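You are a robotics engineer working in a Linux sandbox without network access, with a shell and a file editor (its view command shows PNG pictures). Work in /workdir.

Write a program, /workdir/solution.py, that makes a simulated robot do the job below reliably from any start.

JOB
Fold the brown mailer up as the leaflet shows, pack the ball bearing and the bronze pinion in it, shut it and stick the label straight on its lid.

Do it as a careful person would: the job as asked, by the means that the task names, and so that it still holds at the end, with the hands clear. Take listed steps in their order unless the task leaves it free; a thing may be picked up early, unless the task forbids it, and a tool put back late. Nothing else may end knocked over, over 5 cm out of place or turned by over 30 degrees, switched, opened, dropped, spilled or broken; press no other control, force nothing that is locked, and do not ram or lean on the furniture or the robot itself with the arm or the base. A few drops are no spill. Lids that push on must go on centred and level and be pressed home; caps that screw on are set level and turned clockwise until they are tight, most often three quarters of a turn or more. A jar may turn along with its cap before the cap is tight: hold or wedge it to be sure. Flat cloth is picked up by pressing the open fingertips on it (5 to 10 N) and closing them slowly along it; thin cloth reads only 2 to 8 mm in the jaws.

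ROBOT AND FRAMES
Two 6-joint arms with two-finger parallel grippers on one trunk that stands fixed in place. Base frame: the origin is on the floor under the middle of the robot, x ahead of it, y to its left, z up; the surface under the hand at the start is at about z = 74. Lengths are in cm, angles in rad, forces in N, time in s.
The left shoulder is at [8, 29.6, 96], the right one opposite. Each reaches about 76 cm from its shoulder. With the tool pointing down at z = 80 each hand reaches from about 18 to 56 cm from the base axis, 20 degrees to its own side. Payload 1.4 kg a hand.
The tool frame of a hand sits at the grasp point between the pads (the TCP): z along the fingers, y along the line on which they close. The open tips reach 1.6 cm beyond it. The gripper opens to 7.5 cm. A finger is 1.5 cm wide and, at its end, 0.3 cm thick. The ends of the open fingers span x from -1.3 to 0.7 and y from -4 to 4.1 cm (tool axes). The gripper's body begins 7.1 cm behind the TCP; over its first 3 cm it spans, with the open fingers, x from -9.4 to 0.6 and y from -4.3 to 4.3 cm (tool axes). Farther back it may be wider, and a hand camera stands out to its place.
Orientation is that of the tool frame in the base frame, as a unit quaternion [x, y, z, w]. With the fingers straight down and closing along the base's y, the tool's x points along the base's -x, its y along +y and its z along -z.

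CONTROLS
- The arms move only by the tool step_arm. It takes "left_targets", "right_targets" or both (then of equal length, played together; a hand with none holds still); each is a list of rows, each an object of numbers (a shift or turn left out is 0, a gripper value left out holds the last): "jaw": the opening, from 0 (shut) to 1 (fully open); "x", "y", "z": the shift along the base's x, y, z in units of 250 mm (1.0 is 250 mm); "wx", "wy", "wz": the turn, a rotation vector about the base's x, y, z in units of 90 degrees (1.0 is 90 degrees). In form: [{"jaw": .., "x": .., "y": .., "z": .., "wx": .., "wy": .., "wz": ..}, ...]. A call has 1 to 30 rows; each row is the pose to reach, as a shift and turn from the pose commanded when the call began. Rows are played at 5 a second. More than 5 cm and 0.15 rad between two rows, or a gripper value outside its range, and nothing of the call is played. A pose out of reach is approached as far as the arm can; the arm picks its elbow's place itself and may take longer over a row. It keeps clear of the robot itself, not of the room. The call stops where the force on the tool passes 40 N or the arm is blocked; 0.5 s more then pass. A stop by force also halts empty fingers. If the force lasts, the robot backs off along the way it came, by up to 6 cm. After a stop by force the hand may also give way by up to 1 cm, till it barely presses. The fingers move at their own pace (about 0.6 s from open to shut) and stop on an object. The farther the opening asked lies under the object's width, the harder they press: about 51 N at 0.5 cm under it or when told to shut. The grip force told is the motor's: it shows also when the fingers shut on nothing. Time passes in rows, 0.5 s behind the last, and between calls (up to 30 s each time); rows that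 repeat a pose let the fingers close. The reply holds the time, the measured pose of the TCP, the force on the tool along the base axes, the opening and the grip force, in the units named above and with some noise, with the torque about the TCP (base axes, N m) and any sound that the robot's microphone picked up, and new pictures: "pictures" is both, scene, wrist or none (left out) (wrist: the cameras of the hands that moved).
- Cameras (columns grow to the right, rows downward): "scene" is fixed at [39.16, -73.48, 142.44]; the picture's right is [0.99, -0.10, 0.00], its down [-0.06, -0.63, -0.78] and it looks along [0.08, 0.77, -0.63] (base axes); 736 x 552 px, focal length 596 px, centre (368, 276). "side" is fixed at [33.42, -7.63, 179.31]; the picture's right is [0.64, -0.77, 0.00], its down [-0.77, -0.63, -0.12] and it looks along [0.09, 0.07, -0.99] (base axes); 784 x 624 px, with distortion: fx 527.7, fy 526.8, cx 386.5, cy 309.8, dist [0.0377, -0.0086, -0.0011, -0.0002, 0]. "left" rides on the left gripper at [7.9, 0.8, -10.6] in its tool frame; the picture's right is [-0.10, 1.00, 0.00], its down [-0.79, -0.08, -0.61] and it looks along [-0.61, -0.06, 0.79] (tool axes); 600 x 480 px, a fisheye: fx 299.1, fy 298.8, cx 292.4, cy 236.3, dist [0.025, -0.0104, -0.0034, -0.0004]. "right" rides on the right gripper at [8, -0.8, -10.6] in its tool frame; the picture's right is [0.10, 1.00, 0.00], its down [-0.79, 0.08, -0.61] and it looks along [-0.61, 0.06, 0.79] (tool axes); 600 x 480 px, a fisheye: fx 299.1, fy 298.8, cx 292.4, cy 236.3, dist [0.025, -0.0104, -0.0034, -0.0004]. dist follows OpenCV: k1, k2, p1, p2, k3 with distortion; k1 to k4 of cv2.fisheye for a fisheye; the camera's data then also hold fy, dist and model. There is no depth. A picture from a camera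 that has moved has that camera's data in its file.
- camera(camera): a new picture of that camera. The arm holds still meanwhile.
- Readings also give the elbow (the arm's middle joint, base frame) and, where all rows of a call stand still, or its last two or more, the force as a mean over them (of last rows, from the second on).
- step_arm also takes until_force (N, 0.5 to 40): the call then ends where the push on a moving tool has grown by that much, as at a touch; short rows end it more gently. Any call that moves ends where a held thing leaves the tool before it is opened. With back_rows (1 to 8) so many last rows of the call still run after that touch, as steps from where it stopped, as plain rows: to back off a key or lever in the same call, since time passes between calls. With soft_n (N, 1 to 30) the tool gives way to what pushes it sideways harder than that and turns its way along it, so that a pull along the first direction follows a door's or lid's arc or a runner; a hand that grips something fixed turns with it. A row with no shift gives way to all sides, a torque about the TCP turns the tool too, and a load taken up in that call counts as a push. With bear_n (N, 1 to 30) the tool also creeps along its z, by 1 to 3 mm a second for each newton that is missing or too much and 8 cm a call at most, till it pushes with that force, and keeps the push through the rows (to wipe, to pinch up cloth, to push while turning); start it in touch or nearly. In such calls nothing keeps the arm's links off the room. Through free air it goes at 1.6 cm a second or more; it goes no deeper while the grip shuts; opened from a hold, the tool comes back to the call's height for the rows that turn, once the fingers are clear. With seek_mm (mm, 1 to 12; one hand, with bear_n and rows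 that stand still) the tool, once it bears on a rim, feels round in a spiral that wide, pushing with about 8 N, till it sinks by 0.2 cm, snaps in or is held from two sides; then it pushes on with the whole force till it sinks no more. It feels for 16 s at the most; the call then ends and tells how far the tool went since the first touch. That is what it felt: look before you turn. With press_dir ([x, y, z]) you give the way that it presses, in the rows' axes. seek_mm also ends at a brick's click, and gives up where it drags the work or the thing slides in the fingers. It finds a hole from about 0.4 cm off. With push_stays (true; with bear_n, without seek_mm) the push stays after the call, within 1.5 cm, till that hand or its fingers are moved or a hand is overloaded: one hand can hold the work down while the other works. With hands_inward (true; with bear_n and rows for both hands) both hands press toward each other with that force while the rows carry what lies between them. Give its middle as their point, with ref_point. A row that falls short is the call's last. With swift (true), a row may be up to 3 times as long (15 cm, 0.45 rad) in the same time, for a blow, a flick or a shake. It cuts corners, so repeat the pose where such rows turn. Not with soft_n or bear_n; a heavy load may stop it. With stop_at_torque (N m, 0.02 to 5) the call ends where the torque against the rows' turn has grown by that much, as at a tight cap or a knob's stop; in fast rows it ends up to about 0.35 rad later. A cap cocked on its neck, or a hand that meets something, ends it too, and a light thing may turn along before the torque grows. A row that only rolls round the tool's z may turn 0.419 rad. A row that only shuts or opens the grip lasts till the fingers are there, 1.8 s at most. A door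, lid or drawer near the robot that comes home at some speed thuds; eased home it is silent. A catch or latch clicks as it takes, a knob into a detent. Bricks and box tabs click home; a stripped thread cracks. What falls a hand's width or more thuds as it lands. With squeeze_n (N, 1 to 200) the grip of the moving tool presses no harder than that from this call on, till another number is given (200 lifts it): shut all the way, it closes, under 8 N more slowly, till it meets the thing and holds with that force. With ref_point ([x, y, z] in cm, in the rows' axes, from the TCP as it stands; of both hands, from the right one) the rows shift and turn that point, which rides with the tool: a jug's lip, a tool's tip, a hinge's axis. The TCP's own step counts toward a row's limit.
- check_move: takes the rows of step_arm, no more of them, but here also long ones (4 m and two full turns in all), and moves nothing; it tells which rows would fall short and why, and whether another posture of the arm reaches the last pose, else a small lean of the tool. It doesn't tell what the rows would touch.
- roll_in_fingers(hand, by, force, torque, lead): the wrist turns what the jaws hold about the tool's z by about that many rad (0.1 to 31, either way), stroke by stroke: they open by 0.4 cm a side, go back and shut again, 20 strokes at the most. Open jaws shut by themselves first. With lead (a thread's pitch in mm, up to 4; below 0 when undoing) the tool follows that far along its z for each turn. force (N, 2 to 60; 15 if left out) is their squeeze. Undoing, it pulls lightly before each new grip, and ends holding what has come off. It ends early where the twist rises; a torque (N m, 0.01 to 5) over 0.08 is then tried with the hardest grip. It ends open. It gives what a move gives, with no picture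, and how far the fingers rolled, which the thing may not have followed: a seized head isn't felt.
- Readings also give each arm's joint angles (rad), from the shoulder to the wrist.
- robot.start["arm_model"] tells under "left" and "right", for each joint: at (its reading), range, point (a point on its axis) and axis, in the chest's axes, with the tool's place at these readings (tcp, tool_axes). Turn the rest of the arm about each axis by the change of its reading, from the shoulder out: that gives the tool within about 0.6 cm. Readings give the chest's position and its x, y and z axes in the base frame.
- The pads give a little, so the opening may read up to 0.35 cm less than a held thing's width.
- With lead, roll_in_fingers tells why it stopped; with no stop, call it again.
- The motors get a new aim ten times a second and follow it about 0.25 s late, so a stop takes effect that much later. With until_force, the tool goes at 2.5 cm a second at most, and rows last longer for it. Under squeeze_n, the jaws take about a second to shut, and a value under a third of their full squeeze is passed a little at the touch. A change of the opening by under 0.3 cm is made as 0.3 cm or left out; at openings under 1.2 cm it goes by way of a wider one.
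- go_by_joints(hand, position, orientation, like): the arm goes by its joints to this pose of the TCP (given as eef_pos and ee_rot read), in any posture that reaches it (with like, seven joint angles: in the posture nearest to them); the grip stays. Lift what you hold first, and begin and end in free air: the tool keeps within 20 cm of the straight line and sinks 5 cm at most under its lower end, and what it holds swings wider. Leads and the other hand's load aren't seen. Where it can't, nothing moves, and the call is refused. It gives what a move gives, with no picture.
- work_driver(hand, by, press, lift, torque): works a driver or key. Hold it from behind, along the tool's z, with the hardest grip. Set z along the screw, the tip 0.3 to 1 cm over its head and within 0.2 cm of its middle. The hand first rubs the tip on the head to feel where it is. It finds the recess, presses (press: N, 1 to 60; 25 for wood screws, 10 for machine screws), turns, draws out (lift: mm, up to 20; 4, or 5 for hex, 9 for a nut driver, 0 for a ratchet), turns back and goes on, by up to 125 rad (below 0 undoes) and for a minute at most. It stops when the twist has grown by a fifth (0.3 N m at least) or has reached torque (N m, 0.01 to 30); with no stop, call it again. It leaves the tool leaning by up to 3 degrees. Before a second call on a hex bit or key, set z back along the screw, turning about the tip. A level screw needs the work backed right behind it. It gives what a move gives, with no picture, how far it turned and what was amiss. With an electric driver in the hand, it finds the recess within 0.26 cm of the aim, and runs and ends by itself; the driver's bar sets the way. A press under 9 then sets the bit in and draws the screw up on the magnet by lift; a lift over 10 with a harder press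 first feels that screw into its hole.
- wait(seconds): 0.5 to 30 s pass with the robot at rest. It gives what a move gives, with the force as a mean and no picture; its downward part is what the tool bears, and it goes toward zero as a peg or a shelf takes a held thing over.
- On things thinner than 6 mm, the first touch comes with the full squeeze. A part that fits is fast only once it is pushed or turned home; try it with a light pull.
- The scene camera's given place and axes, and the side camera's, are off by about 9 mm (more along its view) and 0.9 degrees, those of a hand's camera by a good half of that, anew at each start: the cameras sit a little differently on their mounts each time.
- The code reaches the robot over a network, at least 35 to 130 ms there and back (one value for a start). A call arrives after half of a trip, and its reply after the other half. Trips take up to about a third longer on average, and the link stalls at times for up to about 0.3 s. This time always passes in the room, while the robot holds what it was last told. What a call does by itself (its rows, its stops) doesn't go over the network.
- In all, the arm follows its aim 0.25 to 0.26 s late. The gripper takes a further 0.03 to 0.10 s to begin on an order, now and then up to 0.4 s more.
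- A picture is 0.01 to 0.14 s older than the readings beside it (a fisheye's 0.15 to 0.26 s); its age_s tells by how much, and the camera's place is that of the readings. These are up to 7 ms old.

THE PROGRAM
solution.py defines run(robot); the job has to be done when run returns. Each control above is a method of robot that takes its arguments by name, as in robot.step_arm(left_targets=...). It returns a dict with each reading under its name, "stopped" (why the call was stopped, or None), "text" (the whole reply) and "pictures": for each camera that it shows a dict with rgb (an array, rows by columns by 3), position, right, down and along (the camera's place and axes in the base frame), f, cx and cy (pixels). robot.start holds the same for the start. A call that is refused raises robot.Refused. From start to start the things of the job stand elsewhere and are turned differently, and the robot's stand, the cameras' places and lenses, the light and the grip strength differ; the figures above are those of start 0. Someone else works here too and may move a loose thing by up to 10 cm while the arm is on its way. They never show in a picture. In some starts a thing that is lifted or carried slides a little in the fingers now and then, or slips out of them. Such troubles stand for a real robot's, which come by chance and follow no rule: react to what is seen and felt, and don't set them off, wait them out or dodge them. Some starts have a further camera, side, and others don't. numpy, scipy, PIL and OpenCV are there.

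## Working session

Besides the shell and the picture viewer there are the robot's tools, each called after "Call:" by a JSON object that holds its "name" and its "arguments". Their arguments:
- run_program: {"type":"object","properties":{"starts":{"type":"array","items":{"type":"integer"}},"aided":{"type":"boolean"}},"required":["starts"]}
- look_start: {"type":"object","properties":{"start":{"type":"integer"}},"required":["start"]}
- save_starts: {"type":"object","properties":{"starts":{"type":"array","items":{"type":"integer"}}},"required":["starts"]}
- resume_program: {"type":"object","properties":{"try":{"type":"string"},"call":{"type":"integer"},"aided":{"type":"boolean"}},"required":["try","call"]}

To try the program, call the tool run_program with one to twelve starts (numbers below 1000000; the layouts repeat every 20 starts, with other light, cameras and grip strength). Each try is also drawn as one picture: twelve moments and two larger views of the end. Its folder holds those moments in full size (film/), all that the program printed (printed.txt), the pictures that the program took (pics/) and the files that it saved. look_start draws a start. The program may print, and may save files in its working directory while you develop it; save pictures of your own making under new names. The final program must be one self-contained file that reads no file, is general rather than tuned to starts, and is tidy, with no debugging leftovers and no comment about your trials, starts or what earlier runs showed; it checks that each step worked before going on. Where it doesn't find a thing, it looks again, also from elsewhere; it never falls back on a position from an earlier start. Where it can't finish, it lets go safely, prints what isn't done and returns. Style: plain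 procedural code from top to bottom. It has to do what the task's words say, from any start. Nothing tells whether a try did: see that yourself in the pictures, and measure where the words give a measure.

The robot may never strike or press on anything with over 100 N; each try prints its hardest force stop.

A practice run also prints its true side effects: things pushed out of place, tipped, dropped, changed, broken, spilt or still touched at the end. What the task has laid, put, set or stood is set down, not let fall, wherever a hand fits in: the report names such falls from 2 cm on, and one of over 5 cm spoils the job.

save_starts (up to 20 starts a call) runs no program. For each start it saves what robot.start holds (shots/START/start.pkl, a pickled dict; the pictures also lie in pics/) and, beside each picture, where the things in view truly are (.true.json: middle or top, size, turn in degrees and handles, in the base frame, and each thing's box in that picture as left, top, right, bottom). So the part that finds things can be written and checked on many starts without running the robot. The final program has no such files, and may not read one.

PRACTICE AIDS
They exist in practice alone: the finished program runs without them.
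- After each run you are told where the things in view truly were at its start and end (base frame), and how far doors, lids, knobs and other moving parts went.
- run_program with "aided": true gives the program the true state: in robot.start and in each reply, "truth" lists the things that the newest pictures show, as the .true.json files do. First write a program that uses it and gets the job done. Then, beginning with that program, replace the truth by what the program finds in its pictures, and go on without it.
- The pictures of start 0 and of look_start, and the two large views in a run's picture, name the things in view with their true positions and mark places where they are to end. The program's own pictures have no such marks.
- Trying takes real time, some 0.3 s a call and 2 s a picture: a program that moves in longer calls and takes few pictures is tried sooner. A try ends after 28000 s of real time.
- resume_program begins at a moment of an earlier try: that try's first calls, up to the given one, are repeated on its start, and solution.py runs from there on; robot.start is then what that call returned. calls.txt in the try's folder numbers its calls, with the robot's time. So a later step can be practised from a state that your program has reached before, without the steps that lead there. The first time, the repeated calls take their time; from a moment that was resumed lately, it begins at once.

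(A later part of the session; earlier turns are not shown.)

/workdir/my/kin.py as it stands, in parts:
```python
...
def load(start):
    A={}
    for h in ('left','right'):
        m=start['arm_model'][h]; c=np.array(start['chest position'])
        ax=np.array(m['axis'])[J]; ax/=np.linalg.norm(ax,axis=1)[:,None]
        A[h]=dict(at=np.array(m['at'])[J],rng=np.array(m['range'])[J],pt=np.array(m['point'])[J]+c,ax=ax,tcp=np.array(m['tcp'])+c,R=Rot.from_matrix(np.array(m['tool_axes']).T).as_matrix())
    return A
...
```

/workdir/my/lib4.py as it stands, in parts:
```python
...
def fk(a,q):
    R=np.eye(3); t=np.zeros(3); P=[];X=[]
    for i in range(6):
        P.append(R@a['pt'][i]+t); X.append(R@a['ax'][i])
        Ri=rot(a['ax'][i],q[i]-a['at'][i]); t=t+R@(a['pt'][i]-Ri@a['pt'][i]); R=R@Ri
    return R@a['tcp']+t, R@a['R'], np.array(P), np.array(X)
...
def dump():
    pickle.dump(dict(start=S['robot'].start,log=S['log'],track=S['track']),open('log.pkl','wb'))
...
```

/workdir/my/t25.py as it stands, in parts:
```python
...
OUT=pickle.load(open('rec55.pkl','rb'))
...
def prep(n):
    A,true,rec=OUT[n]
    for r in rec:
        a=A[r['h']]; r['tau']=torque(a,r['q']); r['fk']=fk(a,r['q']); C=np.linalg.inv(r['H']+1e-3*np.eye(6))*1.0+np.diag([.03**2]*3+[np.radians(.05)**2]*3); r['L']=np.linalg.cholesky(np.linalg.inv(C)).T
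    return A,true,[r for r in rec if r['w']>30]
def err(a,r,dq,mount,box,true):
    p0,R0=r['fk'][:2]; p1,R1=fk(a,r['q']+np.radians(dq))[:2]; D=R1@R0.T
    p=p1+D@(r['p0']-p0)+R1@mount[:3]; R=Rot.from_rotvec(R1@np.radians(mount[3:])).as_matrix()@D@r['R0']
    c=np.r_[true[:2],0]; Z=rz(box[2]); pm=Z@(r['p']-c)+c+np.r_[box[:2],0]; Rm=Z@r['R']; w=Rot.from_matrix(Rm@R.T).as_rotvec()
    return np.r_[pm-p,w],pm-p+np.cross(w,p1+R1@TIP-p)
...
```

```bash
cd /workdir/my && cat > t27.py <<'E'
from t25 import *
import os
TI=np.array([0,0,1.6])
def base():
    D=[]
    for n in OUT:
        A,true,rec=prep(n)
        for h in A:
            rr=[r for r in rec if r['h']==h]
            def f(x): return np.r_[np.concatenate([r['L']@err(A[h],r,x[:6],x[6:],np.zeros(3),true)[0] for r in rr]),x/np.r_[[3.]*6,[.4]*6]]
            x=least_squares(f,np.zeros(12)).x; print(n,h,x)
            for r in rr:
                p,R,P,X=fk(A[h],r['q']+np.radians(x[:6])); c=r['p']
                D.append(dict(r,n=n,e=err(A[h],r,x[:6],x[6:],np.zeros(3),true)[0],x=x,R1=R,P=P,X=X,tip=p+R@TI,Jq=np.vstack([np.cross(X,c-P).T,X.T])*np.pi/180,c0=np.r_[true[:2],74]))
    return D
if not os.path.exists('lin55.pkl'): pickle.dump(base(),open('lin55.pkl','wb'))
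D=pickle.load(open('lin55.pkl','rb')); Z3=np.zeros(3); g=np.array([0,0,-1.])
def cols(d,use):
    a=(d['n'],d['h']); k=1 if d['h']=='left' else -1; C={}; Jq=d['Jq']
    for j in range(6): C[('off',a,j)]=(Jq[:,j],3,d['x'][j])
    for j in range(3): C[('mt',a,j)]=(np.r_[d['R1'][:,j],Z3],.4,d['x'][6+j]); C[('mr',a,j)]=(np.r_[Z3,d['R1'][:,j]]*np.pi/180,.4,d['x'][9+j])
    s=50 if 'box' in use else 1
    C[('box',d['n'],0)]=(np.r_[1,0,0,Z3],.03*s,0); C[('box',d['n'],1)]=(np.r_[0,1,0,Z3],.03*s,0); C[('box',d['n'],2)]=(np.r_[np.cross([0,0,1],d['p']-d['c0']),0,0,1]*np.pi/180,.3*s,0)
    for u in use:
        key=a if u[-1]=='*' else 0; u=u.rstrip('*')
        for j in range(6):
            if u=='way': C[(u,key,j)]=(Jq[:,j]*d['way'][j],1,0)
            if u=='tau': C[(u,key,j)]=(Jq[:,j]*d['tau'][j],3,0)
            if u=='sign': C[(u,key,j)]=(Jq[:,j]*np.tanh(d['tau'][j]/.05),1,0)
            if u=='scale': C[(u,key,j)]=(Jq[:,j]*(d['q'][j]-[0,.5,2,0,1.57,0][j]),1,0)
            if u=='sin':
                for m,fn in enumerate((np.sin,np.cos)): C[(u,key,j,m)]=(Jq[:,j]*fn(d['q'][j]),1,0)
            if u=='sin2':
                for m,fn in enumerate((np.sin,np.cos)): C[(u,key,j,m)]=(Jq[:,j]*fn(2*d['q'][j]),1,0)
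            if u=='len':
                v=(list(d['P'])+[d['tip']])[j+1]-d['P'][j]; C[(u,key,j)]=(np.r_[v/np.linalg.norm(v),Z3],.3,0)
        if u=='grav':
            V=[(1,d['P'][2]-d['P'][1]),(2,d['P'][3]-d['P'][2]),(3,d['P'][4]-d['P'][3]),(4,d['R1'][:,2]*10),(5,d['R1'][:,0]*10)]
            for j in range(1,6):
                for l,v in V:
                    if l>=j: C[(u,key,j,l)]=(Jq[:,j]*(d['X'][j]@np.cross(v/10,g)),1,0)
        if u=='shift':
            for j in range(3): C[(u,key,j)]=(np.r_[np.eye(3)[j],Z3],.5,0); C[(u+'r',key,j)]=(np.r_[np.cross(np.eye(3)[j],d['p']-d['P'][0]),np.eye(3)[j]]*np.pi/180,.5,0)
        if u=='camtilt':
            for j in range(3):
                for m in range(3): C[(u,key,j,m)]=(np.r_[Z3,d['R1'][:,j]]*np.pi/180*d['R1'][2,m],.5,0)
    return C
def run(use,show=()):
    CC=[cols(d,use) for d in D]; keys={}
    for C in CC:
        for k,v in C.items(): keys.setdefault(k,(len(keys),v[1],v[2]))
    Js=[]
    for C in CC:
        Jm=np.zeros((6,len(keys)))
        for k,v in C.items(): Jm[:,keys[k][0]]=v[0]
        Js.append(Jm)
    sig=np.array([v[1] for v in keys.values()]); x0=np.array([v[2] for v in keys.values()]); w=np.ones(len(D))
    for _ in range(4):
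        Aw=np.vstack([wi*d['L']@Jm for wi,d,Jm in zip(w,D,Js)]+[np.diag(1/sig)]); b=np.r_[np.concatenate([wi*d['L']@d['e'] for wi,d in zip(w,D)]),-x0/sig]
        x=np.linalg.lstsq(Aw,b,rcond=None)[0]; E=[d['e']-Jm@x for d,Jm in zip(D,Js)]; chi=np.array([np.sum((d['L']@e)**2)/6 for d,e in zip(D,E)]); w=1/np.sqrt(1+chi/10)
    T=np.array([e[:3]+np.cross(e[3:],d['tip']-d['p']) for d,e in zip(D,E)])
    print(*use,'| chi %.1f'%np.median(chi),'tip mm',(10*np.sqrt((T**2).mean(0))).round(2),'rot %.2f'%np.degrees(np.sqrt(np.mean([e[3:]**2 for e in E]))))
    for s in show: print('   ',s,np.array([x[v[0]]+v[2] for k,v in keys.items() if k[0]==s]).round(2))
    return T,E
if __name__=='__main__':
    run([]); run(['box'],['box'])
    for u in('way','tau','sign','scale','sin','sin2','len','grav','shift','camtilt'): run(['way',u] if u!='way' else [u],[u]); run(['way',u+'*'])
E
python3 t27.py
```

```text
2 left [ 0.09  0.75 -1.06  2.03  1.76 -0.73 -0.29 -0.43  0.44  0.39  0.36  0.04]
2 right [-0.06  0.63 -0.72  1.88  1.53  1.09  0.48  0.22  0.88 -0.28 -0.27 -0.03]
7 left [-1.25  1.87 -2.38  4.16 -1.   -2.29 -0.5   0.05  0.09 -0.23 -0.1  -0.09]
7 right [-0.77  1.11 -1.08  2.32 -0.19 -0.77  0.35  0.25  0.05  0.26  0.04 -0.15]
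16 left [-0.31  0.8  -0.94  1.75  0.66 -0.12  0.65  0.36 -0.24  0.02 -0.3  -0.07]
16 right [-0.02  0.73 -0.74  1.42  0.85 -1.72  0.13  0.37  0.17 -0.23 -0.35 -0.12]
11 left [ 1.05 -0.35  0.76 -1.49  2.62  3.64  0.65 -0.33 -0.76  0.01 -0.33  0.09]
11 right [ 0.64 -0.89  1.74 -2.59  0.78 -2.07  0.54  0.24 -0.92 -0.34 -0.45 -0.05]
| chi 6.1 tip mm [1.5  1.84 1.23] rot 0.26
box | chi 5.4 tip mm [1.3  1.59 1.2 ] rot 0.24
    box [ 0.75 -0.24  0.28  0.99 -0.48 -1.02  0.48  0.03 -0.27 -0.66 -0.08 -0.04]
way | chi 4.2 tip mm [1.28 1.69 1.19] rot 0.24
    way [-0.19 -0.05 -0.05 -0.04 -0.08 -0.02]
way way* | chi 4.0 tip mm [1.26 1.7  1.2 ] rot 0.24
way tau | chi 3.6 tip mm [1.23 1.72 1.16] rot 0.23
    tau [ 0.    0.02  0.01  0.32  0.41 -1.32]
way tau* | chi 3.5 tip mm [1.2  1.74 1.15] rot 0.24
way sign | chi 4.2 tip mm [1.23 1.68 1.17] rot 0.24
    sign [ 0.    0.24 -0.16  0.33  0.06 -0.08]
way sign* | chi 4.0 tip mm [1.22 1.67 1.18] rot 0.24
way scale | chi 3.9 tip mm [1.3  1.64 1.15] rot 0.24
    scale [-0.27 -0.22 -0.28 -0.27 -0.25  0.05]
way scale* | chi 3.7 tip mm [1.25 1.64 1.13] rot 0.25
way sin | chi 3.8 tip mm [1.28 1.63 1.16] rot 0.24
    sin [ 0.06  0.67 -0.18  0.14  0.05  0.31 -0.29  0.04  0.05  0.28  0.15 -0.11]
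way sin* | chi 3.8 tip mm [1.2  1.6  1.13] rot 0.25
way sin2 | chi 4.0 tip mm [1.23 1.63 1.19] rot 0.24
    sin2 [ 0.05  0.21 -0.06  0.01  0.05 -0.04 -0.08 -0.02  0.16  0.02  0.08  0.  ]
way sin2* | chi 3.9 tip mm [1.17 1.6  1.16] rot 0.25
way len | chi 4.3 tip mm [1.19 1.74 1.18] rot 0.24
    len [-0.31  0.09  0.02 -0.12 -0.38  0.21]
way len* | chi 4.0 tip mm [1.11 1.71 1.15] rot 0.24
way grav | chi 3.4 tip mm [1.17 1.69 1.04] rot 0.23
    grav [ 0.04  0.04 -0.68 -0.15 -0.08 -0.   -0.39  0.93 -0.29  1.52 -0.58  0.38  0.28 -0.23 -0.1 ]
way grav* | chi 3.2 tip mm [1.15 1.7  0.97] rot 0.23
way shift | chi 2.9 tip mm [1.09 1.45 0.94] rot 0.21
    shift [ 0.34 -0.17 -0.12]
way shift* | chi 2.3 tip mm [0.96 1.32 0.84] rot 0.18
way camtilt | chi 4.2 tip mm [1.29 1.72 1.19] rot 0.23
    camtilt [ 0.08  0.06  0.04 -0.21  0.09 -0.19 -0.    0.07  0.05]
way camtilt* | chi 3.7 tip mm [1.29 1.67 1.16] rot 0.22
```

```bash
cd /workdir; ls my; wc -l my/p0.py my/p2.py my/lib4.py my/st_054.py my/dry.py
```

```text
a.png
b.png
body.py
body_pinch.py
dry.py
geo.py
kin.py
lib0.py
lib1.py
lib2.py
lib3.py
lib4.py
lin55.pkl
mk.py
mk.sh
mont.py
p0.py
p2.py
rec55.pkl
rec_007.pkl
sc_0.png
sc_12.png
sc_16.png
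sc_4.png
sc_8.png
srch.py
st.py
st_025.py
st_051.py
st_053.py
st_054.py
st_cal.py
t1.py
t10.py
t11.py
t12.py
t13.py
t14.py
t15.py
t16.py
t17.py
t18.py
t19.py
t2.py
t20.py
t21.py
t22.py
t23.py
t24.py
t25.py
t26.py
t27.py
t3.py
t4.py
t5.py
t6.py
t7.py
t8.py
t9.py
tmpl.npy
tmpl.py
vis.py
   67 my/p0.py
  197 my/p2.py
  166 my/lib4.py
  198 my/st_054.py
   54 my/dry.py
  682 total
```

```bash
cd /workdir; cat my/p0.py my/p2.py
```

```text
"""Folds the brown mailer, packs the bearing and the pinion, shuts it and labels it.

Lengths are in cm, forces in N and angles in degrees, joint angles aside. The box frame sits in the
middle of the mailer's base: u points to the lid, v to the left and z up from the table.
"""
import re

import cv2
import numpy as np
from scipy.optimize import least_squares
from scipy.spatial.transform import Rotation

TABLE = 74.0
CARD = 0.28
HAND = {1: 'left', -1: 'right'}
MIRROR = np.diag([1.0, -1.0, 1.0])

STATE = {}
ARM = {}


# ---------------------------------------------------------------- geometry

def cs(angle):
    return np.cos(np.radians(angle)), np.sin(np.radians(angle))


def turn(axis, angle):
    c, s = cs(angle)
    K = np.array([[0, -axis[2], axis[1]], [axis[2], 0, -axis[0]], [-axis[1], axis[0], 0]])
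    return np.eye(3) + s * K + (1 - c) * K @ K


def rx(angle):
    return turn((1, 0, 0), angle)


def ry(angle):
    return turn((0, 1, 0), angle)


def rz(angle):
    return turn((0, 0, 1), angle)


def rotvec(R):
    return Rotation.from_matrix(R).as_rotvec()


def matrix(vector):
    return cv2.Rodrigues(np.asarray(vector, float))[0]


def blend(x, knots, rows):
    return np.array([np.interp(x, knots, column) for column in np.array(rows, float).T])


def aimed(azimuth, tilt, roll=0):
    """Tool orientation: the fingers tilt from straight down toward the azimuth."""
    return rz(azimuth) @ ry(-tilt) @ np.diag([-1.0, 1.0, -1.0]) @ rz(roll)


def astride(pitch, lean=0):
    """Tool orientation that pinches a panel standing at this pitch, leaning in from the left."""
    return aimed(0, 90 - pitch, 90) @ ry(-lean)


# ---------------------------------------------------------------- the mailer's shape

def make_panels():
    """Each panel's parent, hinge point, hinge axis and outline on the flat blank."""
    def mirrored(points):
        return [(u, -v) for u, v in points[::-1]]

    middle = {
        'base': (None, 0, 0, [(-5.9, 9.33), (5.9, 9.33)]),
        'front': ('base', -5.9, 1, [(-11, .01), (-11.3, .8), (-12, 1.15), (-12, 9), (-5.9, 9)]),
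        'back': ('base', 5.9, -1, [(5.9, 9), (11.96, 9)]),
        'lid': ('back', 11.96, -1, [(11.96, 8.23), (23.4, 8.23)]),
        'tuck': ('lid', 23.4, -1, [(23.4, 7.7), (26.7, 7.7), (27.8, 7.4), (28.6, 6.6), (28.9, 5.5)])}
    sides = {
        'front ear': ('front', 9, [(-11.8, 9), (-11.6, 12), (-10.2, 14.3), (-6.2, 14.3), (-6.2, 9)]),
        'back ear': ('back', 9, [(6.2, 9), (6.2, 14.3), (10.2, 14.3), (11.6, 12), (11.8, 9)]),
        'outer wall': ('base', 9.33, [(-6, 9.33), (-6, 15.44), (6, 15.44), (6, 9.33)]),
        'wall top': ('outer wall', 15.44, [(-5.65, 15.44), (-5.65, 16.11), (5.65, 16.11), (5.65, 15.44)]),
        'inner wall': ('wall top', 16.11, [(-5.65, 16.11), (-5.3, 22), (5.3, 22), (5.65, 16.11)]),
        'wing': ('lid', 8.23, [(12.3, 8.23), (12.9, 9.8), (14.3, 11.4), (17.1, 13.4), (21.1, 13.4),
                               (22.8, 8.23)])}
    panels = {name: (parent, (u, 0, 0), (0, sign, 0), half + mirrored(half))
              for name, (parent, u, sign, half) in middle.items()}
    for k, side in HAND.items():
        for name, (parent, v, outline) in sides.items():
            parent = parent if parent in middle else f'{side} {parent}'
            panels[f'{side} {name}'] = (parent, (0, k * v, 0), (k, 0, 0), outline if k > 0 else mirrored(outline))
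    return panels


def rim_points(outline, step=0.5):
    corners = np.array(outline, float)
    points = []
    for a, b in zip(corners, np.roll(corners, -1, 0)):
        count = max(1, round(np.linalg.norm(b - a) / step))
        points += [a + (b - a) * i / count for i in range(count)]
    return np.array(points)


def face_points(outline, step=1.2):
    grid = np.mgrid[-12.3:29:step, -21.6:22:step].reshape(2, -1).T
    return grid[[cv2.pointPolygonTest(np.float32(outline), tuple(p), False) > 0 for p in grid]]


PANELS = make_panels()
RIMS = {name: rim_points(panel[3]) for name, panel in PANELS.items()}
FACES = {name: face_points(panel[3]) for name, panel in PANELS.items()}


def frames(box, folds):
    """For each panel, the turn and shift that take it from the flat blank to its place."""
    placed = {'base': (rz(box[2]), np.array([box[0], box[1], TABLE + CARD / 2]))}
    for name, (parent, point, axis, _) in PANELS.items():
        if parent:
            R, t = placed[parent]
            fold = turn(axis, folds.get(name, 0))
            placed[name] = (R @ fold, t + R @ (point - fold @ point))
    return placed


def place(frame, points):
    return points @ frame[0][:, :2].T + frame[1]


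# ---------------------------------------------------------------- pictures

def make_view(picture):
    """A picture with its camera and its colour maps, balanced on the green table top."""
    view = {key: picture.get(key) for key in ('f', 'cx', 'cy', 'dist', 'model')}
    view['fy'] = picture.get('fy') or picture['f']
    view['p'] = np.array(picture['position'], float)
    view['R'] = Rotation.from_matrix(np.array([picture[key] for key in ('right', 'down', 'along')]).T).as_matrix()
    rgb = view['rgb'] = cv2.GaussianBlur(picture['rgb'].astype('f4'), (0, 0), 0.8)
    red, yellow = np.log((rgb[..., 0] + 6) / (rgb[..., 1] + 6)), np.log((rgb[..., 1] + 6) / (rgb[..., 2] + 6))
    table = (red < -0.07) & (yellow > 0.08) & (rgb[..., 1] > 60)
    red -= np.median(red[table]) if table.any() else -0.18
    yellow -= np.median(yellow[table]) if table.any() else 0.26
    view['red'], view['yellow'], view['warm'] = red, yellow, rgb[..., 0] - rgb[..., 1]
    view['table'] = ((red < 0.11) & (yellow > -0.12) & (rgb[..., 1] > 30)).astype('f4')
    view['card'] = ((red > 0.28) & (red < 0.75) & (yellow > -0.02)).astype('f4')
    return view


def project(view, points):
    x, y, z = np.moveaxis((points - view['p']) @ view['R'], -1, 0)
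    k = view['dist']
    if view['model'] == 'fisheye':
        r = np.maximum(np.hypot(x, y), 1e-9)
        t = np.arctan2(r, z)
        s = np.minimum(t, 1.2) ** 2
        scale = t * (1 + s * (k[0] + s * (k[1] + s * (k[2] + s * k[3])))) / r
        x, y = x * scale, y * scale
    else:
        x, y = x / z, y / z
        if k is not None:
            s = np.minimum(x * x + y * y, 2)
            scale = 1 + s * (k[0] + s * (k[1] + s * k[4]))
            x, y = (x * scale + 2 * k[2] * x * y + k[3] * (s + 2 * x * x),
                    y * scale + 2 * k[3] * x * y + k[2] * (s + 2 * y * y))
    return np.stack([view['cx'] + view['f'] * x, view['cy'] + view['fy'] * y], -1)


def sample(image, pixels):
    pixels = np.asarray(pixels, 'f4')
    values = cv2.remap(image, pixels.reshape(len(pixels), -1, 2), None, cv2.INTER_LINEAR)
    return values.reshape(pixels.shape[:-1] + image.shape[2:])


def silhouette(view, placed):
    mask = np.zeros(view['red'].shape, np.uint8)
    for name, frame in placed.items():
        for side in (-0.5, 0.5):
            pixels = project(view, place(frame, RIMS[name]) + side * CARD * frame[0][:, 2])
            cv2.fillPoly(mask, [np.int32(pixels * 16)], 1, shift=4)
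    return mask.astype('f4')


def slopes(view, points, normals):
    """How far each point's image moves along its normal per cm that the point moves."""
    moved = project(view, points[:, None] + 0.01 * np.eye(3)) - project(view, points)[:, None]
    return (moved * normals[:, None]).sum(-1) / 0.01


def strongest(response, offsets, reach, least):
    """For each row of responses, the offset of the best peak near zero, and whether there is one."""
    weighed = response * np.exp(-0.5 * (offsets / reach) ** 2)
    rows, best = np.arange(len(response)), np.clip(weighed.argmax(1), 1, len(offsets) - 2)
    before, peak, after = (response[rows, best + i] for i in (-1, 0, 1))
    shift = np.clip(0.5 * (before - after) / np.minimum(before - 2 * peak + after, -1e-6), -1, 1)
    return offsets[best] + shift * (offsets[1] - offsets[0]), weighed[rows, best] > least


def card_edges(view, placed, reach):
    """Matches the mailer's silhouette with edges between card and table, up to reach pixels away.

    Returns the matched points, their panels, their slopes and how far outward each edge lies.
    """
    owner = np.repeat(np.arange(len(RIMS)), [len(rim) for rim in RIMS.values()])
    a = np.concatenate([place(placed[name], rim) for name, rim in RIMS.items()])
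    b = np.concatenate([place(placed[name], np.roll(rim, -1, 0)) for name, rim in RIMS.items()])
    faces = np.array([frame[0][:, 2] for frame in placed.values()])[owner]
    points, along = (a + b) / 2, project(view, b) - project(view, a)
    length = np.linalg.norm(along, axis=1)
    normals = along[:, ::-1] * [1, -1] / np.maximum(length, 1e-9)[:, None]
    mask, pixels = silhouette(view, placed), project(view, points)
    gap = np.abs((slopes(view, points, normals) * faces).sum(1))[:, None] * CARD / 2 + 1.6
    ahead, behind = (sample(mask, pixels + side * gap * normals) for side in (1, -1))
    normals *= np.sign(behind - ahead)[:, None]
    points += faces * np.sign((slopes(view, points, normals) * faces).sum(1))[:, None] * CARD / 2
    keep = (np.minimum(ahead, behind) < 0.3) & (np.maximum(ahead, behind) > 0.7) & (length > 0.3)
    if not keep.any():
        return points[keep], owner[keep], points[keep], length[keep]
    points, normals, owner = points[keep], normals[keep], owner[keep]
    offsets = np.arange(-reach - 5, reach + 5.1, 0.5)
    line = project(view, points)[:, None] + offsets[:, None] * normals[:, None]
    warm, card, table = (sample(view[key], line) for key in ('warm', 'card', 'table'))
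    response = (warm[:, 4:-8] - warm[:, 8:-4]) * (card[:, :-12] > 0.3) * (table[:, 12:] > 0.3)
    errors, found = strongest(response, offsets[6:-6], reach, 7)
    return points[found], owner[found], slopes(view, points, normals)[found], errors[found]


def robust_step(jacobian, errors, scale, prior, pull=0):
    """A least-squares step that ignores outliers; also its information matrix and the weights."""
    step = np.zeros(jacobian.shape[1])
    for widen in (4, 3, 2, 1, 1, 1):
        weights = 1 / (1 + ((errors - jacobian @ step) / (scale * widen)) ** 2) ** 2
        information = (jacobian.T * weights) @ jacobian
        step = np.linalg.solve(information + prior, (jacobian.T * weights) @ errors + pull)
    return step, information, weights


def align(view, placed, reaches):
    """Moves the view's camera till the mailer's outline fits; returns how well that fixes the camera."""
    for reach in reaches:
        points, _, slope, errors = card_edges(view, placed, reach)
        jacobian = -np.c_[slope, np.cross(points - view['p'], slope)]
        step, information, weights = robust_step(jacobian, errors, max(reach / 4, 0.8),
                                                 np.diag([1, 1, 1, 100, 100, 100]) * reach)
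        view['p'], view['R'] = view['p'] + step[:3], matrix(step[3:]) @ view['R']
    return information, weights.sum()


def search(views, box, folds, rounds):
    """The pose near box at which the mailer covers the most card and the least table."""
    placed = frames((0, 0, 0), folds)
    cloud = np.concatenate([place(placed[name], face) for name, face in FACES.items()])
    for shift, count, angle, turns in rounds:
        grid = np.mgrid[-count:count + 1, -count:count + 1, 0:1].reshape(3, -1).T * shift + [box[0], box[1], 0]
        best = []
        for yaw in box[2] + np.arange(-turns, turns + 1) * angle:
            points = grid[:, None] + cloud @ rz(yaw).T
            score = sum(sample(0.5 * view['card'] - view['table'], project(view, points)).mean(1) for view in views)
            best.append((score.max(), *grid[score.argmax(), :2], yaw))
        box = np.array(max(best)[1:])
    return box
```

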